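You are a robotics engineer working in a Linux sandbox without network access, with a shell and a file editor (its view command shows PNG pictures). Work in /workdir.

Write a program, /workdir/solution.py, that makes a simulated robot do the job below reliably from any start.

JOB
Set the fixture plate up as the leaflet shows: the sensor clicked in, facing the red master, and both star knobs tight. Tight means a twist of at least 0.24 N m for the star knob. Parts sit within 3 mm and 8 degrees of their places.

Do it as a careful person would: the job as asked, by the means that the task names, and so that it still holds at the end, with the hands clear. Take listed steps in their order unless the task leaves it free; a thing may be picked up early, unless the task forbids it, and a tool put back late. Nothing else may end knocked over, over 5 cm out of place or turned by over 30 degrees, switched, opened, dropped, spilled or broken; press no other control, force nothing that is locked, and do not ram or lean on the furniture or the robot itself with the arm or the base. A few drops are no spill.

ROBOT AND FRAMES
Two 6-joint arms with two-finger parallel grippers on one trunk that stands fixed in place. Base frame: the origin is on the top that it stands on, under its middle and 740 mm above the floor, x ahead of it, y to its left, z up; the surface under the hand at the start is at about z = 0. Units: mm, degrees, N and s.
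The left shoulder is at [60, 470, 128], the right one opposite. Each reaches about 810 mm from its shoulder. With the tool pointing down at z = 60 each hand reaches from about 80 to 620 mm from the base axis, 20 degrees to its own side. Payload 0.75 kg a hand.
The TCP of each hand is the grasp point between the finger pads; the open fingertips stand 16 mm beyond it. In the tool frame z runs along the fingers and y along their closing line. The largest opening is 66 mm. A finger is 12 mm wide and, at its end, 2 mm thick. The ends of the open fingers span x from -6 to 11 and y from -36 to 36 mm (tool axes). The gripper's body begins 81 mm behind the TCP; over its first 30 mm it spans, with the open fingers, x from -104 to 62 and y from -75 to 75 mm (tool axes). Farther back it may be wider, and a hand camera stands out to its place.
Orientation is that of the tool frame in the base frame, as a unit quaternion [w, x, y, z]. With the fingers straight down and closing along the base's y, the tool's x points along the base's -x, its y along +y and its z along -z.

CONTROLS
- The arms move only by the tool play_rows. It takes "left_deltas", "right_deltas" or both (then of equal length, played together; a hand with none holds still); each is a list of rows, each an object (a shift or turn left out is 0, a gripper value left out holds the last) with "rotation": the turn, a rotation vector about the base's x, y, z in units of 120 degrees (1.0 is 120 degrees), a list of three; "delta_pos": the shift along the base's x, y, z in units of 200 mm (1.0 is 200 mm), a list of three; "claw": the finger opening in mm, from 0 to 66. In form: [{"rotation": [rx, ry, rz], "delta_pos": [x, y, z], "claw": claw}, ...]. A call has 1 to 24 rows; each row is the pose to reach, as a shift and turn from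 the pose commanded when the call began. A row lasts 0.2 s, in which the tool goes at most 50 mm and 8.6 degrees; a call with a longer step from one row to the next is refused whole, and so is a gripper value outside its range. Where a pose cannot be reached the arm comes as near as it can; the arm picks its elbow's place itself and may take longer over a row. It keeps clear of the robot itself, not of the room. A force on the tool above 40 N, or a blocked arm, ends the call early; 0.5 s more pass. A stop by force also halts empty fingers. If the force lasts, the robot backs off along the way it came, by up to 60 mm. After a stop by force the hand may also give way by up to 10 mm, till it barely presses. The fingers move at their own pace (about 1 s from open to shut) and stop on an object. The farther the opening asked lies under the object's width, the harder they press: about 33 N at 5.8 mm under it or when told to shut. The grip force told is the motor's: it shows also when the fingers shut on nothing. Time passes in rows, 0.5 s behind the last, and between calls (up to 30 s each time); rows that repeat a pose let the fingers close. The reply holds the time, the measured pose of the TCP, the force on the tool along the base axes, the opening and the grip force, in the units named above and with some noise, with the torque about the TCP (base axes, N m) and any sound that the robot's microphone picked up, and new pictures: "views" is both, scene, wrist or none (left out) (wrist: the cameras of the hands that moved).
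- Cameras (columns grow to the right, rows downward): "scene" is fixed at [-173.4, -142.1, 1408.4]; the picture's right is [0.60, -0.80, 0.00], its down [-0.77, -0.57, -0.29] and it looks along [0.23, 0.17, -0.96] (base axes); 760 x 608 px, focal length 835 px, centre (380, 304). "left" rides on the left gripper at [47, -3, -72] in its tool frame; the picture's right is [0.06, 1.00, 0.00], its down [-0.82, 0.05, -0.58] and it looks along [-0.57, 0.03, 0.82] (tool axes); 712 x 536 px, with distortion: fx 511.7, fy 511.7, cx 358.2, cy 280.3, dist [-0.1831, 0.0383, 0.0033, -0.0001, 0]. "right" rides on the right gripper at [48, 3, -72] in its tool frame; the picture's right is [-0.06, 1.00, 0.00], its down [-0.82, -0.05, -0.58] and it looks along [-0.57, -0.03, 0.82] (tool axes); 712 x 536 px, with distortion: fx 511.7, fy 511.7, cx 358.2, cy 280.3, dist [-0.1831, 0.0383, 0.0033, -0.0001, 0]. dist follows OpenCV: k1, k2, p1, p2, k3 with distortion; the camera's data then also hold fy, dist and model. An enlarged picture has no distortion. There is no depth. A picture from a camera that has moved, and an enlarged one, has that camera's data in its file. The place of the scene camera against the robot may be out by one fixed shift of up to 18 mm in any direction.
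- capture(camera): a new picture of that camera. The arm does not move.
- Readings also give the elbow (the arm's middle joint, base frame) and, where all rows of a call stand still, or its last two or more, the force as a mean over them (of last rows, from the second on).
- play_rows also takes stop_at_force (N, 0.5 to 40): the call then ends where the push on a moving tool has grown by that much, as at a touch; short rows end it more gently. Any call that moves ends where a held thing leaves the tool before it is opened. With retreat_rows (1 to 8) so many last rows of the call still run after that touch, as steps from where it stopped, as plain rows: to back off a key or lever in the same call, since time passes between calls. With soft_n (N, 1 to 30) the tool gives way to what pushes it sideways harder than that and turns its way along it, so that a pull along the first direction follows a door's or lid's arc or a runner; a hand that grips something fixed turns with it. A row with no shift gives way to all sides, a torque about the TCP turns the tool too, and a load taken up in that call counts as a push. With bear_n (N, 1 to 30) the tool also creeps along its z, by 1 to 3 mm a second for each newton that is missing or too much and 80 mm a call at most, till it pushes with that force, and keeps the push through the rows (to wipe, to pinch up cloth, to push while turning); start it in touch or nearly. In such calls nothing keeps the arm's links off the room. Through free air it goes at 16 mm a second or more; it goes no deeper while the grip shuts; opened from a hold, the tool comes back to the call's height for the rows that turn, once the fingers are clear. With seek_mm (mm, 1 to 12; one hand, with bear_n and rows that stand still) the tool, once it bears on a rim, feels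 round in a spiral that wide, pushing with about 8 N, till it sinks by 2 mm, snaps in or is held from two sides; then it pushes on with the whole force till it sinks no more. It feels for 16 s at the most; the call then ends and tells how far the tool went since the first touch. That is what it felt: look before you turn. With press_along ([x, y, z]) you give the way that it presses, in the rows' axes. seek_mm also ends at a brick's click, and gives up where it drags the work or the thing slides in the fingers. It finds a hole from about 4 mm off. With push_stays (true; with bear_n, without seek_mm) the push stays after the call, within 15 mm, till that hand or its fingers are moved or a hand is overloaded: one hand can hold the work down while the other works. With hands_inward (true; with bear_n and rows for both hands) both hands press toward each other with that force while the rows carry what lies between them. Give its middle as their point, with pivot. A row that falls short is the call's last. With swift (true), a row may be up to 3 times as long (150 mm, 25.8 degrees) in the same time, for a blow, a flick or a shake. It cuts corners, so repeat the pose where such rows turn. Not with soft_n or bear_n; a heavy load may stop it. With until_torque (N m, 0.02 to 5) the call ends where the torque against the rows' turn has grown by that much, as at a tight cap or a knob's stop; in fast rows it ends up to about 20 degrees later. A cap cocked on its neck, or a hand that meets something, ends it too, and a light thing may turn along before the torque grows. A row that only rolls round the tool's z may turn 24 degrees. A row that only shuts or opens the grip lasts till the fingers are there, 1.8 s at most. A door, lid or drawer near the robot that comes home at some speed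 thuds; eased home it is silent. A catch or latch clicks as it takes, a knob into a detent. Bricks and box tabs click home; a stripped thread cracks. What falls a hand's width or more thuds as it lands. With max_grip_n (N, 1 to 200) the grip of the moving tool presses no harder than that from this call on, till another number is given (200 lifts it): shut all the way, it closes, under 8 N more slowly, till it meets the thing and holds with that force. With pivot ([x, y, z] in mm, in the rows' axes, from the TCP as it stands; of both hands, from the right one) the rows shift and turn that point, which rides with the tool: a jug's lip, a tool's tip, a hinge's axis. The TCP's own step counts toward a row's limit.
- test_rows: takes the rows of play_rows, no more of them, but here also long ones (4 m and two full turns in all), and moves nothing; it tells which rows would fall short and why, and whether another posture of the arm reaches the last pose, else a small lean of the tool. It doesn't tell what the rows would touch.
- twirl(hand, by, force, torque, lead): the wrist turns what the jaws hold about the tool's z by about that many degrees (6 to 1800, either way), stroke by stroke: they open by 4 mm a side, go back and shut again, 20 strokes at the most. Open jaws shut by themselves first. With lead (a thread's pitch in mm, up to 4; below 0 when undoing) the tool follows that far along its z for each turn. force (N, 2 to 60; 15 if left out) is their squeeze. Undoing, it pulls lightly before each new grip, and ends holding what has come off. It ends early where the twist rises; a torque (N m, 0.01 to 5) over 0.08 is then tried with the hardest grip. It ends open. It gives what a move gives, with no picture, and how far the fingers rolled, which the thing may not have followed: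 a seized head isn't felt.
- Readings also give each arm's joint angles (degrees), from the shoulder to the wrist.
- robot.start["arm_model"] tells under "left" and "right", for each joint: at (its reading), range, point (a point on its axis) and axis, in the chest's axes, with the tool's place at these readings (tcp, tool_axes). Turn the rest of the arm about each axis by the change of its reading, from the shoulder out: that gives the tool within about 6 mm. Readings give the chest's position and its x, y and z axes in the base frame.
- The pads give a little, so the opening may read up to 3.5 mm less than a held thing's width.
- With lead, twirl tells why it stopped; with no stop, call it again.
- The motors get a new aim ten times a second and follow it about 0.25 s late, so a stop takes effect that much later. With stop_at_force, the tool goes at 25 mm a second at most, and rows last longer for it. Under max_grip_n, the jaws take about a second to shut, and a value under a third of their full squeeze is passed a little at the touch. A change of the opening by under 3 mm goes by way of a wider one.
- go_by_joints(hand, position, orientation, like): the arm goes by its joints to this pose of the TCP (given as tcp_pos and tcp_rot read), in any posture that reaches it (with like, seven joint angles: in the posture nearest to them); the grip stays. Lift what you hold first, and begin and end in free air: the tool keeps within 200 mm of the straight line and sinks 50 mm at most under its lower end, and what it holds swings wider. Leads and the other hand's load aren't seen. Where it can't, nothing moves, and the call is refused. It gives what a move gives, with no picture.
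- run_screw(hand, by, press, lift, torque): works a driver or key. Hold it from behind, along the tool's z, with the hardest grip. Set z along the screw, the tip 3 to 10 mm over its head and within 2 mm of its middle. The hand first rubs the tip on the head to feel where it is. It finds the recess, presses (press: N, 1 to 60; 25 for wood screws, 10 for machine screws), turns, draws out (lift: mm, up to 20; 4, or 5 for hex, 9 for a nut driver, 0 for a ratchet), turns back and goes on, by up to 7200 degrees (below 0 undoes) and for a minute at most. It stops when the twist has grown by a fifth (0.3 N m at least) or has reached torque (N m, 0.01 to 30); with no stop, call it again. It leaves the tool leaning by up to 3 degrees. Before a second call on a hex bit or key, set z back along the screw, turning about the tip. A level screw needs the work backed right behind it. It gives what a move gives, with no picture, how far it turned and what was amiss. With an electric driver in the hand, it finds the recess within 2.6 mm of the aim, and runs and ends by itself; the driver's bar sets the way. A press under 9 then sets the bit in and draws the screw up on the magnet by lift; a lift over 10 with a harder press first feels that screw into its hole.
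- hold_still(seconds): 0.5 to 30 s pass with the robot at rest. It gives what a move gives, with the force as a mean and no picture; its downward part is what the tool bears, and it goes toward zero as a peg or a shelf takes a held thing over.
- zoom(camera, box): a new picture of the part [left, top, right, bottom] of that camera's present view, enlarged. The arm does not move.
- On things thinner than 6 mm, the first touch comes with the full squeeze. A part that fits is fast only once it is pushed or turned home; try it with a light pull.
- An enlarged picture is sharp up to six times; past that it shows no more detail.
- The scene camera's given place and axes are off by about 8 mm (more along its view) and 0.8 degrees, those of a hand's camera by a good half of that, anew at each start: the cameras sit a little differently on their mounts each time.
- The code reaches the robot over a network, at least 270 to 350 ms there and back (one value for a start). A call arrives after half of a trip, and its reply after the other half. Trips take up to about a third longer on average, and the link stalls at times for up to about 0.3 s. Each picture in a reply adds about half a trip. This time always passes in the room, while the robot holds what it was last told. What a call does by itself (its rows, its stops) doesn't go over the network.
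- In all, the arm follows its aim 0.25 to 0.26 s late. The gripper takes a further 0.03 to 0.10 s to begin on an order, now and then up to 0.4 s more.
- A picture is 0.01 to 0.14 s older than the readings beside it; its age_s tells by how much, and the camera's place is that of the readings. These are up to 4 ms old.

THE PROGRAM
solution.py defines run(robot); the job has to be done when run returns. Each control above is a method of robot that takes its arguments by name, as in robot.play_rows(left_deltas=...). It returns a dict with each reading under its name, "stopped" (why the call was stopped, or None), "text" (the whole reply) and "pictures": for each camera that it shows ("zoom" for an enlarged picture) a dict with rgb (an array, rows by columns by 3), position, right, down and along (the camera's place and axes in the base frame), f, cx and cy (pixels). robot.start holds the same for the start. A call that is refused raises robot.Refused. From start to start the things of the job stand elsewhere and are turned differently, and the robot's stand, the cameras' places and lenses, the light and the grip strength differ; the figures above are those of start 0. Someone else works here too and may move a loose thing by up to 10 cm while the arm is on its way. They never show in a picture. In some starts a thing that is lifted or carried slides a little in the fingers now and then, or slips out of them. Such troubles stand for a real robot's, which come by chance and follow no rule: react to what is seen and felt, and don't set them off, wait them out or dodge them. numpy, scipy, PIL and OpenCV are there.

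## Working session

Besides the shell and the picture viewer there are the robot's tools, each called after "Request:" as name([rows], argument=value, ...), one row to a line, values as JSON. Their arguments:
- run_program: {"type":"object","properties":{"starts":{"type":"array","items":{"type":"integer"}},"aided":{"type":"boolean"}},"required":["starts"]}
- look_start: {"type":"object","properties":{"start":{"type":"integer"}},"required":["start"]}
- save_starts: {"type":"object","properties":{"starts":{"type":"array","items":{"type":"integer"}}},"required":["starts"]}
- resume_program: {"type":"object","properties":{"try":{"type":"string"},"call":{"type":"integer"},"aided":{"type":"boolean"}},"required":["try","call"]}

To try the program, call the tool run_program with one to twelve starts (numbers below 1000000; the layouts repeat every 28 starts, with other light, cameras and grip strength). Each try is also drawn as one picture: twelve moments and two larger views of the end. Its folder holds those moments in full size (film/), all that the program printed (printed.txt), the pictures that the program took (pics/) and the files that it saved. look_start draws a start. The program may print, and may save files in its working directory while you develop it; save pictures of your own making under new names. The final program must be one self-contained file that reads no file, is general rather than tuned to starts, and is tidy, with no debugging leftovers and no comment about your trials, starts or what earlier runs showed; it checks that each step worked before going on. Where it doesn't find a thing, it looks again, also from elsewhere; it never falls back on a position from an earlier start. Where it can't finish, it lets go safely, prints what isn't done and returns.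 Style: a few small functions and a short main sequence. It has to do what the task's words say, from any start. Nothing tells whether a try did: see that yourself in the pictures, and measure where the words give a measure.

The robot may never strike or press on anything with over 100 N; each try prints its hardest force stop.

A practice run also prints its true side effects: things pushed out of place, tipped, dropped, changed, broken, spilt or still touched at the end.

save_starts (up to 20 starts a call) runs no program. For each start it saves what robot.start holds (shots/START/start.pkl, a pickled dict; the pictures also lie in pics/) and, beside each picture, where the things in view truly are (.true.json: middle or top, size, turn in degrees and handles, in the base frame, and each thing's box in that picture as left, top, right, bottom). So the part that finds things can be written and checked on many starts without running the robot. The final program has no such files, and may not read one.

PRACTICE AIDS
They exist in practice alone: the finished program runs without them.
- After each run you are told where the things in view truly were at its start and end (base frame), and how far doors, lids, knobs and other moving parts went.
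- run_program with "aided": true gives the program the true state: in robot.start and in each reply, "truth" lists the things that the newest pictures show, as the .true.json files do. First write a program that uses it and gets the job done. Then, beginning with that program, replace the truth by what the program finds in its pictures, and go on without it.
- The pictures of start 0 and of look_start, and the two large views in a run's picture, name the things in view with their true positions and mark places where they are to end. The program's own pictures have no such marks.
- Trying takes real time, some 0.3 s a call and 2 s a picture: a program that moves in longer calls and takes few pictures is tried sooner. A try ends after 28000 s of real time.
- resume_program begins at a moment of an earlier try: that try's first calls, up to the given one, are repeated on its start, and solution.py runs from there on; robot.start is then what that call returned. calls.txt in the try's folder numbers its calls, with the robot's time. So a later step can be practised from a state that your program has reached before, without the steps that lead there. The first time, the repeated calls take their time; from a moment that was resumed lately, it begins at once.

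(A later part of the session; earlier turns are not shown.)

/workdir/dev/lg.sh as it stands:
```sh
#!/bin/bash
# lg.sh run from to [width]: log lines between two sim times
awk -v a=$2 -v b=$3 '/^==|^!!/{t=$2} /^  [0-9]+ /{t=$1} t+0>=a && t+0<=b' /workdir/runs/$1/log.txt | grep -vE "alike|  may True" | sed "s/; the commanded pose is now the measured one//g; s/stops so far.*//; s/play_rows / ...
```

Request:
run_program(starts=[117,118,120,125,126,129,130,131,140,142,144,147])

```text
start 117: the program ran to its end; ended at 1618 s after 858 calls; force stops 0; side effects: none; picture: runs/025_start117/film.png
truly, at the start (base frame, mm): rest pin middle [290.0, 129.0, 12.0], turned -8.0 degrees; rest pin middle [426.0, 76.0, 12.0], turned 77.0 degrees; rest pin middle [167.0, -116.0, 12.0], turned -100.0 degrees; heel post middle [222.0, 71.0, 13.0], turned 50.0 degrees; heel post middle [282.0, 286.0, 27.0], turned 65.0 degrees; orange corner locator middle [150.0, -3.0, 12.0], turned -35.0 degrees; blue corner locator middle [422.0, -106.0, 12.0], turned 69.0 degrees; blue corner locator middle [420.0, 152.0, 12.0], turned -7.0 degrees; blue corner locator middle [435.0, 22.0, 12.0], turned 165.0 degrees; sensor holder middle [124.0, 340.0, 14.0], turned -95.0 degrees; setting master middle [410.0, -331.0, 26.0], turned -28.0 degrees; clamp strap middle [245.0, -474.0, 6.0], turned -29.0 degrees; clamp strap middle [275.0, -300.0, 6.0], turned 152.0 degrees; part sensor middle [304.0, 93.0, 21.0], turned -91.0 degrees; star knob middle [176.0, -335.0, 13.0], turned 34.0 degrees; star knob middle [117.0, -169.0, 13.0], turned 174.0 degrees
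truly, at the end (base frame, mm): heel post middle [300.0, -202.0, 48.0], turned 120.0 degrees; heel post middle [300.0, 2.0, 48.0], turned 163.0 degrees; orange corner locator middle [263.0, -48.0, 44.0], turned -89.0 degrees; blue corner locator middle [337.0, -151.0, 44.0], turned 90.0 degrees; blue corner locator middle [264.0, -152.0, 44.0], turned 0.0 degrees; blue corner locator middle [337.0, -48.0, 44.0], turned 180.0 degrees; sensor holder middle [362.0, -100.0, 46.0], turned -90.0 degrees; setting master middle [301.0, -99.0, 70.0], turned -90.0 degrees; clamp strap middle [301.0, -173.0, 70.0], turned 90.0 degrees; clamp strap middle [300.0, -25.0, 70.0], turned -90.0 degrees; part sensor middle [362.0, -100.0, 59.0], turned -90.0 degrees; star knob middle [300.0, -172.0, 88.0], turned -141.0 degrees; star knob middle [300.0, -28.0, 88.0], turned 50.0 degrees; pin rack middle [230.0, 191.0, 9.0], turned -90.0 degrees
The fixture is set up.

start 118: the program ran to its end; ended at 1730 s after 858 calls; force stops 0; side effects: none; picture: runs/025_start118/film.png
truly, at the start (base frame, mm): rest pin middle [219.0, 68.0, 12.0], turned 57.0 degrees; rest pin middle [399.0, 307.0, 12.0], turned -60.0 degrees; rest pin middle [457.0, 289.0, 12.0], turned 112.0 degrees; heel post middle [73.0, 98.0, 27.0], turned -15.0 degrees; heel post middle [277.0, 149.0, 27.0], turned 142.0 degrees; orange corner locator middle [236.0, 439.0, 12.0], turned -156.0 degrees; blue corner locator middle [207.0, 148.0, 12.0], turned -171.0 degrees; blue corner locator middle [386.0, 216.0, 12.0], turned 84.0 degrees; blue corner locator middle [467.0, 93.0, 12.0], turned -166.0 degrees; sensor holder middle [361.0, 415.0, 14.0], turned 69.0 degrees; setting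 master middle [410.0, -266.0, 26.0], turned -69.0 degrees; clamp strap middle [418.0, -145.0, 6.0], turned -132.0 degrees; clamp strap middle [279.0, -327.0, 6.0], turned 68.0 degrees; part sensor middle [405.0, 43.0, 21.0], turned 51.0 degrees; star knob middle [164.0, 91.0, 13.0], turned 108.0 degrees; star knob middle [409.0, -61.0, 13.0], turned 68.0 degrees
truly, at the end (base frame, mm): heel post middle [300.0, -102.0, 48.0], turned 104.0 degrees; heel post middle [300.0, 102.0, 48.0], turned -42.0 degrees; orange corner locator middle [263.0, 51.0, 44.0], turned -90.0 degrees; blue corner locator middle [337.0, -52.0, 44.0], turned 90.0 degrees; blue corner locator middle [337.0, 52.0, 44.0], turned 180.0 degrees; blue corner locator middle [263.0, -52.0, 44.0], turned 0.0 degrees; sensor holder middle [362.0, 0.0, 46.0], turned -90.0 degrees; setting master middle [301.0, 0.0, 70.0], turned -90.0 degrees; clamp strap middle [300.0, 74.0, 70.0], turned -90.0 degrees; clamp strap middle [299.0, -75.0, 70.0], turned 89.0 degrees; part sensor middle [362.0, 0.0, 59.0], turned -90.0 degrees; star knob middle [300.0, 72.0, 88.0], turned 164.0 degrees; star knob middle [300.0, -72.0, 88.0], turned 106.0 degrees; pin rack middle [230.0, 290.0, 9.0], turned -90.0 degrees
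Step 1: the rest pin is not seen where it was.
The fixture is set up.

start 120: the program ran to its end; ended at 1801 s after 904 calls; force stops 0; side effects: none; picture: runs/025_start120/film.png
truly, at the start (base frame, mm): rest pin middle [326.0, 75.0, 12.0], turned -138.0 degrees; rest pin middle [219.0, -40.0, 12.0], turned 137.0 degrees; rest pin middle [257.0, 59.0, 12.0], turned -140.0 degrees; heel post middle [345.0, 237.0, 27.0], turned -93.0 degrees; heel post middle [181.0, 314.0, 27.0], turned 168.0 degrees; orange corner locator middle [73.0, 144.0, 12.0], turned 124.0 degrees; blue corner locator middle [184.0, 41.0, 12.0], turned -154.0 degrees; blue corner locator middle [400.0, 389.0, 12.0], turned 113.0 degrees; blue corner locator middle [559.0, 173.0, 12.0], turned -17.0 degrees; sensor holder middle [390.0, 59.0, 14.0], turned 16.0 degrees; setting master middle [402.0, -458.0, 26.0], turned 127.0 degrees; clamp strap middle [144.0, -221.0, 6.0], turned -83.0 degrees; clamp strap middle [103.0, -65.0, 6.0], turned -10.0 degrees; part sensor middle [124.0, 65.0, 21.0], turned 136.0 degrees; star knob middle [265.0, -406.0, 13.0], turned -157.0 degrees; star knob middle [182.0, -563.0, 13.0], turned -114.0 degrees
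truly, at the end (base frame, mm): heel post middle [300.0, 2.0, 48.0], turned 164.0 degrees; heel post middle [300.0, -202.0, 48.0], turned -104.0 degrees; orange corner locator middle [264.0, -48.0, 44.0], turned -89.0 degrees; blue corner locator middle [263.0, -151.0, 44.0], turned 0.0 degrees; blue corner locator middle [337.0, -48.0, 44.0], turned 180.0 degrees; blue corner locator middle [337.0, -151.0, 44.0], turned 90.0 degrees; sensor holder middle [362.0, -100.0, 46.0], turned -90.0 degrees; setting master middle [301.0, -99.0, 70.0], turned -90.0 degrees; clamp strap middle [300.0, -173.0, 70.0], turned 90.0 degrees; clamp strap middle [301.0, -26.0, 70.0], turned -90.0 degrees; part sensor middle [362.0, -100.0, 59.0], turned -90.0 degrees; star knob middle [300.0, -28.0, 88.0], turned 52.0 degrees; star knob middle [300.0, -172.0, 88.0], turned 162.0 degrees; pin rack middle [230.0, 190.0, 9.0], turned -90.0 degrees; leaflet middle [591.0, -164.0, 133.0], turned -90.0 degrees
The fixture is set up.

start 125: the program ran to its end; ended at 1720 s after 895 calls; force stops 0; side effects: none; picture: runs/025_start125/film.png
truly, at the start (base frame, mm): rest pin middle [377.0, 44.0, 12.0], turned -36.0 degrees; rest pin middle [193.0, 16.0, 12.0], turned 99.0 degrees; rest pin middle [395.0, 201.0, 12.0], turned -17.0 degrees; heel post middle [197.0, -52.0, 9.0], turned -124.0 degrees; heel post middle [64.0, 58.0, 27.0], turned 169.0 degrees; orange corner locator middle [304.0, 232.0, 12.0], turned 78.0 degrees; blue corner locator middle [281.0, 342.0, 12.0], turned -155.0 degrees; blue corner locator middle [105.0, 222.0, 12.0], turned -168.0 degrees; blue corner locator middle [127.0, 362.0, 12.0], turned -132.0 degrees; sensor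 holder middle [450.0, 208.0, 14.0], turned -154.0 degrees; setting master middle [409.0, -464.0, 26.0], turned 151.0 degrees; clamp strap middle [182.0, -289.0, 6.0], turned -57.0 degrees; clamp strap middle [203.0, -143.0, 6.0], turned 85.0 degrees; part sensor middle [149.0, -67.0, 7.0], turned 108.0 degrees; star knob middle [287.0, -251.0, 13.0], turned -44.0 degrees; star knob middle [452.0, -155.0, 13.0], turned 149.0 degrees
truly, at the end (base frame, mm): rest pin middle [300.0, -142.0, 32.0], turned -6.0 degrees; rest pin middle [324.0, -58.0, 32.0], turned 58.0 degrees; rest pin middle [276.0, -58.0, 32.0], turned -137.0 degrees; heel post middle [300.0, -202.0, 48.0], turned -66.0 degrees; heel post middle [300.0, 2.0, 48.0], turned 78.0 degrees; orange corner locator middle [263.0, -49.0, 44.0], turned -91.0 degrees; blue corner locator middle [336.0, -49.0, 44.0], turned -180.0 degrees; blue corner locator middle [263.0, -152.0, 44.0], turned 0.0 degrees; blue corner locator middle [337.0, -152.0, 44.0], turned 90.0 degrees; sensor holder middle [362.0, -99.0, 46.0], turned -90.0 degrees; setting master middle [299.0, -100.0, 70.0], turned -90.0 degrees; clamp strap middle [301.0, -25.0, 70.0], turned -90.0 degrees; clamp strap middle [300.0, -173.0, 70.0], turned 90.0 degrees; part sensor middle [362.0, -99.0, 59.0], turned -87.0 degrees; star knob middle [300.0, -172.0, 88.0], turned 97.0 degrees; star knob middle [300.0, -28.0, 88.0], turned -74.0 degrees
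Step 1: the rest pin is not seen where it was.
The fixture is set up.

start 126: the program ran to its end; ended at 1860 s after 994 calls; force stops 0; side effects: none; picture: runs/025_start126/film.png
truly, at the start (base frame, mm): rest pin middle [428.0, 12.0, 12.0], turned 153.0 degrees; rest pin middle [392.0, 299.0, 12.0], turned -129.0 degrees; rest pin middle [287.0, 165.0, 12.0], turned 94.0 degrees; heel post middle [118.0, 175.0, 27.0], turned -84.0 degrees; heel post middle [185.0, 40.0, 27.0], turned 132.0 degrees; orange corner locator middle [419.0, 128.0, 12.0], turned 89.0 degrees; blue corner locator middle [419.0, 339.0, 12.0], turned 93.0 degrees; blue corner locator middle [249.0, 491.0, 12.0], turned 81.0 degrees; blue corner locator middle [463.0, 225.0, 12.0], turned -56.0 degrees; sensor holder middle [346.0, 492.0, 14.0], turned 162.0 degrees; setting master middle [428.0, -367.0, 26.0], turned 48.0 degrees; clamp strap middle [267.0, -177.0, 6.0], turned 147.0 degrees; clamp strap middle [274.0, -279.0, 6.0], turned 45.0 degrees; part sensor middle [463.0, 54.0, 21.0], turned -93.0 degrees; star knob middle [150.0, -15.0, 13.0], turned 134.0 degrees; star knob middle [236.0, -386.0, 13.0], turned -91.0 degrees
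truly, at the end (base frame, mm): heel post middle [300.0, 102.0, 48.0], turned 5.0 degrees; heel post middle [300.0, -101.0, 48.0], turned -137.0 degrees; orange corner locator middle [264.0, 52.0, 44.0], turned -89.0 degrees; blue corner locator middle [337.0, -52.0, 44.0], turned 90.0 degrees; blue corner locator middle [264.0, -52.0, 44.0], turned 0.0 degrees; blue corner locator middle [337.0, 52.0, 44.0], turned -180.0 degrees; sensor holder middle [362.0, 1.0, 46.0], turned -90.0 degrees; setting master middle [300.0, 1.0, 70.0], turned -90.0 degrees; clamp strap middle [300.0, -73.0, 70.0], turned 91.0 degrees; clamp strap middle [301.0, 75.0, 70.0], turned -89.0 degrees; part sensor middle [362.0, 1.0, 59.0], turned -90.0 degrees; star knob middle [300.0, -72.0, 88.0], turned -13.0 degrees; star knob middle [300.0, 72.0, 88.0], turned -16.0 degrees; pin rack middle [320.0, 309.0, 9.0], turned -111.0 degrees
Step 1: the rest pin has left the right hand.
The fixture is set up.

start 129: the program ran to its end; ended at 1699 s after 878 calls; force stops 0; side effects: none; picture: runs/025_start129/film.png
truly, at the start (base frame, mm): rest pin middle [325.0, 276.0, 12.0], turned 164.0 degrees; rest pin middle [330.0, 391.0, 12.0], turned -15.0 degrees; rest pin middle [439.0, 389.0, 12.0], turned -18.0 degrees; heel post middle [401.0, 103.0, 27.0], turned 88.0 degrees; heel post middle [112.0, 73.0, 27.0], turned 113.0 degrees; orange corner locator middle [393.0, 186.0, 12.0], turned -59.0 degrees; blue corner locator middle [297.0, 331.0, 12.0], turned -165.0 degrees; blue corner locator middle [475.0, 485.0, 12.0], turned 101.0 degrees; blue corner locator middle [386.0, 348.0, 12.0], turned -21.0 degrees; sensor holder middle [205.0, 455.0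, 14.0], turned -40.0 degrees; setting master middle [296.0, -225.0, 26.0], turned 17.0 degrees; clamp strap middle [174.0, -25.0, 6.0], turned 129.0 degrees; clamp strap middle [52.0, -125.0, 6.0], turned -41.0 degrees; part sensor middle [373.0, 294.0, 21.0], turned -81.0 degrees; star knob middle [406.0, -376.0, 13.0], turned -86.0 degrees; star knob middle [87.0, -257.0, 13.0], turned 176.0 degrees
truly, at the end (base frame, mm): heel post middle [300.0, 102.0, 48.0], turned 177.0 degrees; heel post middle [300.0, -102.0, 48.0], turned -166.0 degrees; orange corner locator middle [264.0, 52.0, 44.0], turned -89.0 degrees; blue corner locator middle [263.0, -51.0, 44.0], turned 0.0 degrees; blue corner locator middle [337.0, 52.0, 44.0], turned 180.0 degrees; blue corner locator middle [337.0, -52.0, 44.0], turned 90.0 degrees; sensor holder middle [362.0, 0.0, 46.0], turned -91.0 degrees; setting master middle [301.0, 1.0, 70.0], turned -90.0 degrees; clamp strap middle [301.0, 73.0, 70.0], turned -89.0 degrees; clamp strap middle [300.0, -73.0, 70.0], turned 89.0 degrees; part sensor middle [362.0, 0.0, 59.0], turned -91.0 degrees; star knob middle [300.0, 72.0, 88.0], turned -18.0 degrees; star knob middle [300.0, -72.0, 88.0], turned 51.0 degrees; pin rack middle [230.0, 290.0, 9.0], turned -90.0 degrees
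The fixture is set up.

start 130: the program ran to its end; ended at 1485 s after 728 calls; force stops 0; side effects: none; picture: runs/025_start130/film.png
truly, at the start (base frame, mm): rest pin middle [119.0, 283.0, 12.0], turned -114.0 degrees; rest pin middle [248.0, 265.0, 12.0], turned 138.0 degrees; rest pin middle [316.0, 236.0, 12.0], turned -44.0 degrees; heel post middle [72.0, 166.0, 27.0], turned -147.0 degrees; heel post middle [473.0, 312.0, 27.0], turned -35.0 degrees; orange corner locator middle [460.0, 424.0, 12.0], turned -11.0 degrees; blue corner locator middle [132.0, -60.0, 12.0], turned -49.0 degrees; blue corner locator middle [226.0, 545.0, 12.0], turned -69.0 degrees; blue corner locator middle [332.0, 255.0, 12.0], turned -32.0 degrees; sensor holder middle [275.0, 319.0, 14.0], turned -5.0 degrees; setting master middle [286.0, -330.0, 26.0], turned -23.0 degrees; clamp strap middle [352.0, -11.0, 6.0], turned -97.0 degrees; clamp strap middle [368.0, 98.0, 6.0], turned -50.0 degrees; part sensor middle [268.0, 457.0, 21.0], turned 3.0 degrees; star knob middle [28.0, -279.0, 13.0], turned 22.0 degrees; star knob middle [158.0, -166.0, 13.0], turned -116.0 degrees
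truly, at the end (base frame, mm): heel post middle [250.0, 152.0, 48.0], turned -56.0 degrees; heel post middle [250.0, -52.0, 48.0], turned 155.0 degrees; orange corner locator middle [213.0, 102.0, 44.0], turned -89.0 degrees; blue corner locator middle [287.0, -2.0, 44.0], turned 90.0 degrees; blue corner locator middle [287.0, 102.0, 44.0], turned -180.0 degrees; blue corner locator middle [213.0, -2.0, 44.0], turned -1.0 degrees; sensor holder middle [312.0, 50.0, 46.0], turned -90.0 degrees; setting master middle [251.0, 51.0, 70.0], turned -90.0 degrees; clamp strap middle [352.0, -11.0, 6.0], turned -97.0 degrees; clamp strap middle [250.0, 124.0, 70.0], turned -90.0 degrees; part sensor middle [312.0, 50.0, 59.0], turned -90.0 degrees; star knob middle [28.0, -279.0, 13.0], turned 22.0 degrees; star knob middle [158.0, -166.0, 13.0], turned -116.0 degrees; pin rack middle [180.0, 340.0, 9.0], turned -90.0 degrees
Step 2: the orange corner locator is not seen where it was.
Step 7: no arm can bring a clamp strap to its seat from where it seems to be.
Step 7: no arm can bring a clamp strap to its seat from where it seems to be.
Step 7: no arm can bring a clamp strap to its seat from where it seems to be.
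Step 7: no arm can bring a clamp strap to its seat from where it seems to be.
Step 7: no arm can bring a clamp strap to its seat from where it seems to be.
Step 7: no arm can bring a clamp strap to its seat from where it seems to be.
Step 7: no arm can bring a clamp strap to its seat from where it seems to be.
Step 7: no arm can bring a clamp strap to its seat from where it seems to be.
Step 7: no arm can bring a clamp strap to its seat from where it seems to be.
Stopped: too much has gone wrong.
Not done: clamp strap, star knob, star knob.

start 131: the program ran to its end; ended at 1857 s after 977 calls; force stops 0; side effects: none; picture: runs/025_start131/film.png
truly, at the start (base frame, mm): rest pin middle [93.0, -15.0, 12.0], turned -112.0 degrees; rest pin middle [392.0, 236.0, 12.0], turned -62.0 degrees; rest pin middle [88.0, 40.0, 12.0], turned 64.0 degrees; heel post middle [265.0, 27.0, 27.0], turned -162.0 degrees; heel post middle [316.0, 156.0, 27.0], turned -74.0 degrees; orange corner locator middle [62.0, 184.0, 12.0], turned -110.0 degrees; blue corner locator middle [351.0, 300.0, 12.0], turned -103.0 degrees; blue corner locator middle [412.0, 89.0, 12.0], turned 119.0 degrees; blue corner locator middle [387.0, -108.0, 12.0], turned -11.0 degrees; sensor holder middle [231.0, 314.0, 14.0], turned -80.0 degrees; setting master middle [129.0, -330.0, 26.0], turned -50.0 degrees; clamp strap middle [139.0, -134.0, 6.0], turned 37.0 degrees; clamp strap middle [316.0, -496.0, 6.0], turned -154.0 degrees; part sensor middle [349.0, 111.0, 21.0], turned -139.0 degrees; star knob middle [213.0, -512.0, 13.0], turned -63.0 degrees; star knob middle [12.0, -110.0, 13.0], turned 25.0 degrees
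truly, at the end (base frame, mm): heel post middle [250.0, -48.0, 48.0], turned -75.0 degrees; heel post middle [250.0, -252.0, 48.0], turned -33.0 degrees; orange corner locator middle [214.0, -98.0, 44.0], turned -89.0 degrees; blue corner locator middle [287.0, -202.0, 44.0], turned 90.0 degrees; blue corner locator middle [287.0, -98.0, 44.0], turned 180.0 degrees; blue corner locator middle [214.0, -201.0, 44.0], turned 0.0 degrees; sensor holder middle [312.0, -150.0, 46.0], turned -90.0 degrees; setting master middle [250.0, -149.0, 70.0], turned -90.0 degrees; clamp strap middle [251.0, -76.0, 70.0], turned -90.0 degrees; clamp strap middle [251.0, -223.0, 70.0], turned 90.0 degrees; part sensor middle [312.0, -150.0, 59.0], turned -90.0 degrees; star knob middle [250.0, -78.0, 88.0], turned 169.0 degrees; star knob middle [250.0, -222.0, 88.0], turned 95.0 degrees
Step 2: the left arm finds no way to [197. -97.  87.].
Step 6: the master does not sit in the fingers as it was taken.
Step 8: the star knob is not seen in its seat.
The fixture is set up.

start 140: the program ran to its end; ended at 1718 s after 946 calls; force stops 0; side effects: none; picture: runs/025_start140/film.png
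truly, at the start (base frame, mm): rest pin middle [171.0, 34.0, 12.0], turned 150.0 degrees; rest pin middle [300.0, 328.0, 12.0], turned -37.0 degrees; rest pin middle [421.0, 122.0, 12.0], turned 123.0 degrees; heel post middle [144.0, 333.0, 27.0], turned -8.0 degrees; heel post middle [217.0, 62.0, 27.0], turned 45.0 degrees; orange corner locator middle [365.0, 232.0, 12.0], turned -130.0 degrees; blue corner locator middle [437.0, -42.0, 12.0], turned -150.0 degrees; blue corner locator middle [403.0, 315.0, 12.0], turned 99.0 degrees; blue corner locator middle [470.0, 85.0, 12.0], turned -4.0 degrees; sensor holder middle [219.0, 493.0, 14.0], turned 94.0 degrees; setting master middle [224.0, -361.0, 26.0], turned 18.0 degrees; clamp strap middle [197.0, -159.0, 6.0], turned -86.0 degrees; clamp strap middle [92.0, -111.0, 6.0], turned -46.0 degrees; part sensor middle [252.0, 430.0, 21.0], turned -165.0 degrees; star knob middle [267.0, -182.0, 13.0], turned 6.0 degrees; star knob middle [480.0, -255.0, 13.0], turned 180.0 degrees
truly, at the end (base frame, mm): heel post middle [300.0, -101.0, 48.0], turned 89.0 degrees; heel post middle [300.0, 102.0, 48.0], turned 134.0 degrees; orange corner locator middle [263.0, 52.0, 44.0], turned -90.0 degrees; blue corner locator middle [337.0, -52.0, 44.0], turned 90.0 degrees; blue corner locator middle [337.0, 52.0, 44.0], turned 179.0 degrees; blue corner locator middle [264.0, -52.0, 44.0], turned 0.0 degrees; sensor holder middle [362.0, 0.0, 46.0], turned -90.0 degrees; setting master middle [300.0, 1.0, 70.0], turned -90.0 degrees; clamp strap middle [301.0, 74.0, 70.0], turned -90.0 degrees; clamp strap middle [301.0, -73.0, 70.0], turned 91.0 degrees; part sensor middle [362.0, 0.0, 59.0], turned -90.0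 degrees; star knob middle [300.0, -72.0, 88.0], turned -128.0 degrees; star knob middle [300.0, 72.0, 88.0], turned -126.0 degrees; pin rack middle [230.0, 290.0, 9.0], turned -90.0 degrees
The fixture is set up.

start 142: the program ran to its end; ended at 1742 s after 872 calls; force stops 0; side effects: none; picture: runs/025_start142/film.png
truly, at the start (base frame, mm): rest pin middle [214.0, 24.0, 12.0], turned 87.0 degrees; rest pin middle [276.0, 403.0, 12.0], turned 21.0 degrees; rest pin middle [314.0, 355.0, 12.0], turned 103.0 degrees; heel post middle [342.0, 424.0, 27.0], turned 159.0 degrees; heel post middle [395.0, 217.0, 27.0], turned 71.0 degrees; orange corner locator middle [109.0, 360.0, 12.0], turned 180.0 degrees; blue corner locator middle [80.0, 211.0, 12.0], turned 129.0 degrees; blue corner locator middle [110.0, 28.0, 12.0], turned -149.0 degrees; blue corner locator middle [405.0, 359.0, 12.0], turned 54.0 degrees; sensor holder middle [441.0, 256.0, 14.0], turned 179.0 degrees; setting master middle [68.0, -308.0, 26.0], turned 0.0 degrees; clamp strap middle [164.0, -207.0, 6.0], turned -142.0 degrees; clamp strap middle [445.0, -348.0, 6.0], turned -90.0 degrees; part sensor middle [427.0, -44.0, 21.0], turned -132.0 degrees; star knob middle [361.0, -179.0, 13.0], turned -130.0 degrees; star knob middle [413.0, 64.0, 13.0], turned 169.0 degrees
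truly, at the end (base frame, mm): heel post middle [300.0, 102.0, 48.0], turned -105.0 degrees; heel post middle [300.0, -102.0, 48.0], turned 108.0 degrees; orange corner locator middle [263.0, 51.0, 44.0], turned -91.0 degrees; blue corner locator middle [337.0, -52.0, 44.0], turned 90.0 degrees; blue corner locator middle [263.0, -52.0, 44.0], turned 0.0 degrees; blue corner locator middle [337.0, 52.0, 44.0], turned 180.0 degrees; sensor holder middle [362.0, 0.0, 46.0], turned -90.0 degrees; setting master middle [300.0, -1.0, 70.0], turned -90.0 degrees; clamp strap middle [300.0, -73.0, 70.0], turned 90.0 degrees; clamp strap middle [300.0, 74.0, 70.0], turned -90.0 degrees; part sensor middle [362.0, 0.0, 59.0], turned -90.0 degrees; star knob middle [300.0, -72.0, 88.0], turned -15.0 degrees; star knob middle [300.0, 72.0, 88.0], turned 108.0 degrees; pin rack middle [230.0, 290.0, 9.0], turned -90.0 degrees
Step 8: the star knob is not seen where it was.
The fixture is set up.

start 144: the program ran to its end; ended at 1674 s after 824 calls; force stops 0; side effects: none; picture: runs/025_start144/film.png
truly, at the start (base frame, mm): rest pin middle [267.0, 114.0, 12.0], turned 128.0 degrees; rest pin middle [76.0, -30.0, 12.0], turned 32.0 degrees; rest pin middle [166.0, -63.0, 12.0], turned 66.0 degrees; heel post middle [45.0, 251.0, 27.0], turned 55.0 degrees; heel post middle [29.0, 116.0, 27.0], turned -128.0 degrees; orange corner locator middle [140.0, 87.0, 12.0], turned -129.0 degrees; blue corner locator middle [254.0, 255.0, 12.0], turned 117.0 degrees; blue corner locator middle [345.0, 345.0, 12.0], turned -9.0 degrees; blue corner locator middle [250.0, 188.0, 12.0], turned -174.0 degrees; sensor holder middle [385.0, 196.0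, 14.0], turned 97.0 degrees; setting master middle [367.0, -376.0, 26.0], turned -61.0 degrees; clamp strap middle [103.0, -160.0, 6.0], turned -105.0 degrees; clamp strap middle [377.0, -193.0, 6.0], turned -115.0 degrees; part sensor middle [469.0, 292.0, 21.0], turned 115.0 degrees; star knob middle [-5.0, -186.0, 13.0], turned 156.0 degrees; pin rack middle [180.0, 240.0, 9.0], turned -90.0 degrees
truly, at the end (base frame, mm): rest pin middle [274.0, -8.0, 32.0], turned 73.0 degrees; rest pin middle [226.0, -8.0, 32.0], turned -75.0 degrees; rest pin middle [250.0, -92.0, 32.0], turned 163.0 degrees; heel post middle [250.0, 52.0, 48.0], turned -33.0 degrees; heel post middle [250.0, -152.0, 48.0], turned 123.0 degrees; orange corner locator middle [213.0, 2.0, 44.0], turned -89.0 degrees; blue corner locator middle [287.0, -102.0, 44.0], turned 90.0 degrees; blue corner locator middle [214.0, -101.0, 44.0], turned 0.0 degrees; blue corner locator middle [287.0, 2.0, 44.0], turned -180.0 degrees; sensor holder middle [312.0, -50.0, 46.0], turned -90.0 degrees; setting master middle [251.0, -49.0, 70.0], turned -91.0 degrees; clamp strap middle [250.0, 23.0, 70.0], turned -89.0 degrees; clamp strap middle [250.0, -123.0, 70.0], turned 90.0 degrees; part sensor middle [312.0, -50.0, 59.0], turned -90.0 degrees; star knob middle [250.0, 22.0, 88.0], turned -2.0 degrees; star knob middle [250.0, -122.0, 88.0], turned -15.0 degrees
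Step 5: the heel post has slid too far in the fingers.
The fixture is set up.

start 147: the program ran to its end; ended at 1772 s after 910 calls; force stops 0; side effects: none; picture: runs/025_start147/film.png
truly, at the start (base frame, mm): rest pin middle [430.0, 320.0, 12.0], turned 154.0 degrees; rest pin middle [268.0, 187.0, 12.0], turned 15.0 degrees; rest pin middle [355.0, 448.0, 12.0], turned 172.0 degrees; heel post middle [216.0, 65.0, 27.0], turned 180.0 degrees; heel post middle [209.0, 144.0, 27.0], turned 160.0 degrees; orange corner locator middle [130.0, 122.0, 12.0], turned -48.0 degrees; blue corner locator middle [129.0, 27.0, 12.0], turned 97.0 degrees; blue corner locator middle [274.0, 434.0, 12.0], turned -61.0 degrees; blue corner locator middle [155.0, 267.0, 12.0], turned -143.0 degrees; sensor holder middle [320.0, 343.0, 14.0], turned -157.0 degrees; setting master middle [478.0, -282.0, 26.0], turned -76.0 degrees; clamp strap middle [114.0, -263.0, 6.0], turned -173.0 degrees; clamp strap middle [432.0, 95.0, 6.0], turned 51.0 degrees; part sensor middle [211.0, -12.0, 21.0], turned 132.0 degrees; star knob middle [198.0, -311.0, 13.0], turned -137.0 degrees; star knob middle [298.0, -248.0, 13.0], turned 88.0 degrees
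truly, at the end (base frame, mm): heel post middle [300.0, 102.0, 48.0], turned 91.0 degrees; heel post middle [300.0, -102.0, 48.0], turned -105.0 degrees; orange corner locator middle [263.0, 52.0, 44.0], turned -88.0 degrees; blue corner locator middle [263.0, -52.0, 44.0], turned 0.0 degrees; blue corner locator middle [337.0, 52.0, 44.0], turned 180.0 degrees; blue corner locator middle [337.0, -52.0, 44.0], turned 90.0 degrees; sensor holder middle [362.0, 0.0, 46.0], turned -90.0 degrees; setting master middle [300.0, 0.0, 70.0], turned -90.0 degrees; clamp strap middle [301.0, -74.0, 70.0], turned 90.0 degrees; clamp strap middle [300.0, 74.0, 70.0], turned -91.0 degrees; part sensor middle [362.0, 0.0, 59.0], turned -90.0 degrees; star knob middle [300.0, -72.0, 88.0], turned 44.0 degrees; star knob middle [300.0, 72.0, 88.0], turned 170.0 degrees; pin rack middle [230.0, 290.0, 9.0], turned -90.0 degrees
Step 2: the blue corner locator is not seen where it was.
The fixture is set up.
```

```bash
cd /workdir; for r in runs/025_*; do echo "# $r"; grep -E "until_torque': 0\.[345]|torque grew|ESCALATE|crack" $r/log.txt | grep -v "bear_n" | sed -E "s/play_rows \{'until_torque': ([0-9.]+)\}/\1/; s/\[([-0-9. ]+)\] \[[-0-9. ]+\] F/[\1] F/; s/stopped in row ([0-9]+) \([a-z]* hand\): the torque grew by the amount asked.*/STOP\1/; s/ None.*//" | cut -c1-110; done
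```

```text
# runs/025_start117
  1423 0.2 [0.8 0.1 2.6] F [1.2 3.2 -0.3] T -0.05 w 27.70 q6 -112.42 STOP3
  1429 0.4 [0.6 0.1 2.7] F [-0.4 -1.0 0.2] T -0.04 w 27.20 q6 -105.58 STOP5
  1435 0.4 [0.6 0.1 2.9] F [0.0 -0.3 -0.9] T -0.10 w 27.30 q6 -103.31 STOP4
  1573 0.2 [-1.0 -0.6 3.4] F [1.8 -0.1 -0.1] T 0.02 w 27.90 q6 -109.67 STOP3
  1579 0.4 [-0.9 -0.3 3.2] F [-0.3 -1.4 0.4] T 0.06 w 27.10 q6 -105.09 STOP4
  1585 0.4 [-1.1 -0.2 3.3] F [-1.1 -2.1 0.2] T 0.01 w 27.20 q6 -102.00 STOP4
# runs/025_start118
  1526 0.2 [0.9 -0.3 3.4] F [-0.1 0.9 0.3] T -0.06 w 27.80 q6 -112.66 STOP3
  1532 0.4 [0.1 -0.1 3.0] F [1.4 1.3 0.3] T -0.01 w 26.90 q6 -104.48 STOP6
  1538 0.4 [-0.0 -0.0 2.9] F [-0.8 -1.5 0.1] T -0.20 w 27.00 q6 -102.06 STOP4
  1685 0.2 [0.7 0.8 3.4] F [2.3 -2.9 2.7] T -0.14 w 27.60 q6 -111.43 STOP3
  1691 0.4 [0.8 0.9 3.5] F [-0.8 1.6 0.2] T -0.09 w 27.20 q6 -108.95 STOP4
  1697 0.4 [0.8 0.7 3.6] F [-0.3 0.8 0.0] T -0.11 w 27.10 q6 -106.43 STOP4
ESCALATE
  1699 0.3 [0.8 0.7 3.6] F [-1.2 1.3 1.0] T 0.02 w 27.10 q6 -106.08 STOP5
  1701 0.3 [0.8 0.7 3.6] F [-0.9 -0.4 -0.1] T 0.01 w 27.10 q6 -105.82 STOP4
  1705 0.5 [0.9 0.6 3.6] F [-0.1 -0.5 -0.2] T 0.03 w 27.10 q6 -100.96 STOP10
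# runs/025_start120
  1581 0.2 [-3.2 -0.7 3.6] F [1.0 -0.3 -0.1] T -0.04 w 27.60 q6 -112.62 STOP3
  1587 0.4 [-3.4 -0.7 3.0] F [0.3 -0.3 0.2] T -0.08 w 26.90 q6 -108.75 STOP4
  1592 0.4 [-3.4 -0.6 3.0] F [-1.3 -1.8 -0.1] T -0.09 w 26.60 q6 -105.91 STOP4
  1752 0.2 [-3.1 -0.3 3.5] F [0.7 0.7 0.7] T -0.02 w 27.70 q6 -112.06 STOP3
  1757 0.4 [-3.5 -0.1 3.5] F [-0.4 0.4 -0.4] T -0.04 w 27.10 q6 -108.22 STOP4
  1763 0.4 [-3.2 -0.0 3.4] F [-0.1 -0.1 -0.9] T -0.01 w 27.00 q6 -104.94 STOP4
# runs/025_start125
  1510 0.2 [-1.7 -0.1 2.4] F [1.5 2.8 -0.2] T -0.12 w 27.60 q6 -110.53 STOP3
  1516 0.4 [-1.7 0.2 2.5] F [-0.6 -1.5 1.1] T 0.00 w 26.70 q6 -102.14 STOP6
  1522 0.4 [-1.7 0.3 2.5] F [-0.5 -0.7 -0.5] T -0.17 w 26.80 q6 -99.89 STOP4
  1670 0.2 [1.8 1.3 4.7] F [0.9 1.4 -0.2] T -0.10 w 27.80 q6 -114.00 STOP3
  1677 0.4 [1.9 1.3 4.8] F [-0.7 0.7 0.7] T -0.04 w 26.80 q6 -106.10 STOP6
  1683 0.4 [2.2 1.1 4.9] F [-0.2 1.1 0.6] T -0.10 w 27.10 q6 -103.93 STOP4
ESCALATE
  1684 0.3 [2.2 1.2 4.9] F [0.5 -0.5 0.0] T 0.04 w 27.10 q6 -103.51 STOP5
  1686 0.3 [2.2 1.2 4.8] F [-0.1 0.6 0.1] T 0.01 w 27.10 q6 -103.17 STOP4
  1690 0.5 [2.2 1.2 4.8] F [0.1 0.0 0.7] T 0.00 w 27.10 q6 -101.06 STOP8
# runs/025_start126
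  1615 0.4 [-1.6 -0.6 4.0] F [1.0 2.1 0.9] T 0.01 w 26.80 q6 -107.61 STOP19
  1621 0.4 [-1.7 -0.4 4.0] F [-0.3 1.0 -0.3] T -0.07 w 26.80 q6 -104.58 STOP4
  1816 0.2 [0.2 0.9 5.7] F [-1.6 1.0 -0.2] T -0.02 w 27.70 q6 -110.17 STOP3
  1822 0.4 [0.4 0.8 5.7] F [-0.9 0.2 -0.5] T -0.01 w 26.60 q6 -105.06 STOP5
  1827 0.4 [0.4 0.7 5.7] F [-0.8 0.6 0.3] T -0.11 w 26.90 q6 -102.67 STOP4
ESCALATE
  1829 0.3 [0.4 0.7 5.7] F [-1.7 3.1 0.1] T 0.02 w 26.90 q6 -102.41 STOP5
  1831 0.3 [0.4 0.7 5.7] F [-2.2 2.6 0.3] T 0.05 w 26.90 q6 -102.16 STOP4
  1835 0.5 [0.6 0.7 5.6] F [-1.8 1.6 0.2] T -0.05 w 27.10 q6 -97.11 STOP11
# runs/025_start129
  1442 0.2 [0.6 -0.1 4.6] F [1.9 2.5 -0.1] T -0.03 w 27.70 q6 -113.77 STOP3
  1448 0.4 [0.7 -0.1 4.7] F [0.5 0.8 0.4] T -0.07 w 27.30 q6 -110.84 STOP4
  1453 0.4 [0.6 -0.1 4.7] F [0.6 0.7 0.3] T -0.16 w 27.00 q6 -108.08 STOP4
  1653 0.2 [0.3 1.3 6.1] F [1.4 -1.7 0.4] T -0.05 w 27.60 q6 -112.80 STOP3
  1659 0.4 [0.7 1.7 6.1] F [-2.6 2.9 -0.6] T -0.08 w 26.80 q6 -109.50 STOP4
  1665 0.4 [0.8 1.7 6.1] F [-1.1 3.6 -0.1] T -0.14 w 26.90 q6 -107.36 STOP4
ESCALATE
  1667 0.3 [0.8 1.7 6.1] F [-1.5 3.1 0.0] T 0.01 w 26.90 q6 -106.93 STOP5
  1669 0.3 [0.8 1.7 6.1] F [-1.9 4.2 -0.6] T 0.01 w 26.90 q6 -106.57 STOP4
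  1672 0.5 [1.0 1.7 6.1] F [-2.4 2.9 0.0] T 0.02 w 26.90 q6 -103.04 STOP9
# runs/025_start130
# runs/025_start131
  1622 0.2 [-1.1 0.1 4.2] F [1.3 1.8 1.5] T -0.14 w 27.50 q6 -113.14 STOP3
  1628 0.4 [-0.6 0.2 4.2] F [0.1 0.7 0.7] T -0.07 w 26.70 q6 -108.80 STOP4
  1633 0.4 [-0.9 0.2 4.2] F [-0.4 1.3 0.2] T -0.18 w 26.80 q6 -106.39 STOP4
  1809 0.2 [3.8 -2.6 4.6] F [0.7 -0.8 1.8] T -0.15 w 28.00 q6 -108.31 STOP4
  1814 0.4 [1.8 -1.7 4.4] F [0.4 0.6 2.8] T -0.09 w 26.80 q6 -106.50 STOP4
  1820 0.4 [1.4 -1.7 4.3] F [0.2 -0.2 1.2] T -0.11 w 27.00 q6 -103.92 STOP4
# runs/025_start140
  1469 0.4 [-1.0 -0.2 2.9] F [1.4 1.1 0.6] T 0.01 w 27.00 q6 -110.74 STOP18
  1474 0.4 [-1.1 -0.1 3.0] F [0.8 1.4 -0.1] T -0.09 w 26.80 q6 -108.08 STOP4
  1686 0.4 [-0.4 0.3 6.2] F [-0.2 -0.3 -0.5] T -0.16 w 26.90 q6 -108.63 STOP19
  1692 0.4 [-0.4 0.3 6.2] F [0.4 -0.1 0.5] T -0.17 w 26.90 q6 -106.83 STOP4
# runs/025_start142
  1511 0.2 [3.6 0.7 7.8] F [2.1 1.4 0.9] T -0.08 w 27.50 q6 -115.72 STOP3
  1523 0.4 [-0.7 1.0 2.5] F [0.3 1.9 0.0] T -0.06 w 27.00 q6 -109.28 STOP5
  1529 0.4 [-0.7 1.1 2.7] F [0.1 0.8 0.1] T -0.11 w 27.10 q6 -106.93 STOP4
  1688 0.4 [0.7 2.9 2.0] F [3.6 -6.0 -5.6] T 0.08 w 27.00 q6 -89.40
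  1708 0.4 [0.9 3.2 2.1] F [1.0 -1.2 -0.3] T -0.10 w 26.60 q6 -106.04 STOP20
  1714 0.4 [1.2 3.4 2.2] F [1.1 0.5 0.6] T -0.10 w 26.90 q6 -102.84 STOP4
# runs/025_start144
  1456 0.2 [1.0 0.3 2.1] F [1.9 4.1 3.3] T -0.10 w 27.50 q6 -117.15 STOP3
  1462 0.4 [0.3 0.3 2.5] F [-3.0 -4.7 0.6] T -0.01 w 27.10 q6 -111.02 STOP5
  1468 0.4 [0.3 0.4 2.8] F [-1.7 -5.2 0.7] T -0.18 w 26.90 q6 -108.72 STOP4
  1636 0.4 [0.4 -0.5 3.2] F [0.8 1.6 1.7] T 0.01 w 27.00 q6 -105.70 STOP20
  1641 0.4 [-0.1 -0.4 3.0] F [1.3 1.4 2.1] T -0.02 w 27.10 q6 -102.97 STOP4
# runs/025_start147
  1532 0.2 [-0.2 0.9 5.9] F [0.8 1.7 0.5] T -0.25 w 27.60 q6 -113.45 STOP3
  1539 0.4 [-0.7 1.5 5.9] F [-0.1 0.4 -0.1] T -0.03 w 27.20 q6 -107.38 STOP5
  1545 0.4 [-0.7 1.6 5.9] F [-0.4 -0.9 0.2] T -0.12 w 27.30 q6 -104.07 STOP4
  1736 0.2 [1.1 0.9 4.4] F [0.7 0.2 1.7] T -0.23 w 27.60 q6 -115.14 STOP3
  1742 0.4 [1.0 0.5 4.6] F [-1.2 2.6 0.6] T -0.05 w 27.40 q6 -110.71 STOP5
  1747 0.4 [1.1 0.5 4.4] F [-1.5 2.6 -0.3] T -0.07 w 27.30 q6 -108.17 STOP4
```

```bash
cd /workdir && dev/lg.sh 025_start130 1150 1500 200 | head -70
```

```text
  1161 {bear_n: 4} [-0.0 -0.0 -0.6] [1.1 -0.4 -0.0] F [3.0 6.0 5.7] w 26.60 q6 139.32
  1163 {bear_n: 12} [0.3 1.2 -0.8] [2.2 -0.7 -0.1] F [1.9 1.5 12.6] w 26.60 q6 139.16
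  withdraw 2.80 [2.2 1.7 0.7]
  plate_in 0.64 615 [0.4 -0.3 0.2] [0.2 0.2 -0.0] #76
  check_seated 0.82 173 [0.7 1.4 -0.7] [-0.2 -0.1 0.0] #77
check 0.00/0 0.00/0 0.00/0 0.85/329 0.77/350 0.79/359 0.82/326 0.73/450 0.85/297 0.72/216 0.84/527
== 1180 clamp strap left final 2.62 [370.0 96.8 0.0] 0 > [251.0 121.8 64.0] 0 tilt 0 0 w 22
  sight 0.85 188 [-0.4 0.0 0.2] [-0.0 0.2 -0.1] #78
  sight 0.84 162 [0.0 -0.2 -0.2] [0.3 0.2 -0.0] #79
  creep [0.7 -0.8 -1.4] [0.4 0.4 -0.2]
  withdraw 3.50 [-0.7 -0.5 -0.0]
  took 21.70 21.70
  measure_load 0.76 155 [0.5 0.1 -0.0] [-1.0 0.0 -0.0] #80
  plate_in 0.57 382 [-0.1 0.9 0.3] [-0.1 -0.0 0.1] #81
  creep [-0.4 -0.2 -0.3] [0.1 0.0 -0.0]
  1225 {bear_n: 4} [-0.5 -0.3 8.9] [-0.1 -0.1 -0.0] F [0.6 -1.1 1.7] w 21.70 q6 30.19
  1228 {bear_n: 12} [0.0 -0.9 -0.4] [-0.5 -0.5 0.2] F [-0.6 0.2 9.4] w 21.70 q6 29.86
  withdraw 4.30 [0.2 -2.2 0.2]
  plate_in 0.55 835 [-0.1 0.8 0.4] [-0.1 0.2 0.0] #82
  check_seated 0.79 144 [0.0 -0.9 -0.4] [0.2 0.2 0.1] #83
!! 1237 Step 7: no arm can bring a clamp strap to its seat from where it seems to be.
   lost? 0.76 473
   lost? 0.76 480
   lost? 0.75 472
identify 3 1257 2 views 1 s strap[353.1 -10.1 6.0]0
!! 1257 Step 7: no arm can bring a clamp strap to its seat from where it seems to be.
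   lost? 0.82 500
   lost? 0.81 500
   lost? 0.82 500
identify 4 1286 2 views 1 s strap[353.3 -10.6 6.0]0
!! 1286 Step 7: no arm can bring a clamp strap to its seat from where it seems to be.
   lost? 0.81 472
   lost? 0.81 474
   lost? 0.81 472
identify 5 1316 2 views 1 s strap[353.1 -10.5 6.0]0
!! 1316 Step 7: no arm can bring a clamp strap to its seat from where it seems to be.
   lost? 0.84 376
   lost? 0.84 376
   lost? 0.84 376
identify 6 1332 2 views 1 s strap[353.3 -10.4 6.0]0
!! 1332 Step 7: no arm can bring a clamp strap to its seat from where it seems to be.
   lost? 0.75 476
   lost? 0.74 476
   lost? 0.75 476
identify 7 1366 2 views 1 s strap[353.9 -10.9 6.0]0
!! 1366 Step 7: no arm can bring a clamp strap to its seat from where it seems to be.
   lost? 0.75 469
   lost? 0.74 470
   lost? 0.75 454
identify 8 1396 2 views 1 s strap[353.4 -10.7 6.0]0
!! 1396 Step 7: no arm can bring a clamp strap to its seat from where it seems to be.
   lost? 0.81 476
   lost? 0.82 476
   lost? 0.81 476
identify 9 1420 2 views 1 s strap[353.4 -10.5 6.0]0
!! 1420 Step 7: no arm can bring a clamp strap to its seat from where it seems to be.
   lost? 0.79 490
   lost? 0.79 490
   lost? 0.79 490
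identify 10 1451 2 views 1 s strap[353.3 -10.6 6.0]0
!! 1451 Step 7: no arm can bring a clamp strap to its seat from where it seems to be.
   lost? 0.83 456
   lost? 0.83 456
   lost? 0.83 456
identify 11 1479 2 views 0 s strap[353.5 -10.8 6.0]0
!! 1479 Stopped: too much has gone wrong.
!! 1485 Not done: clamp strap, star knob, star knob.
end 1485 s sim 721 calls 2114 s real 279 cpu
```

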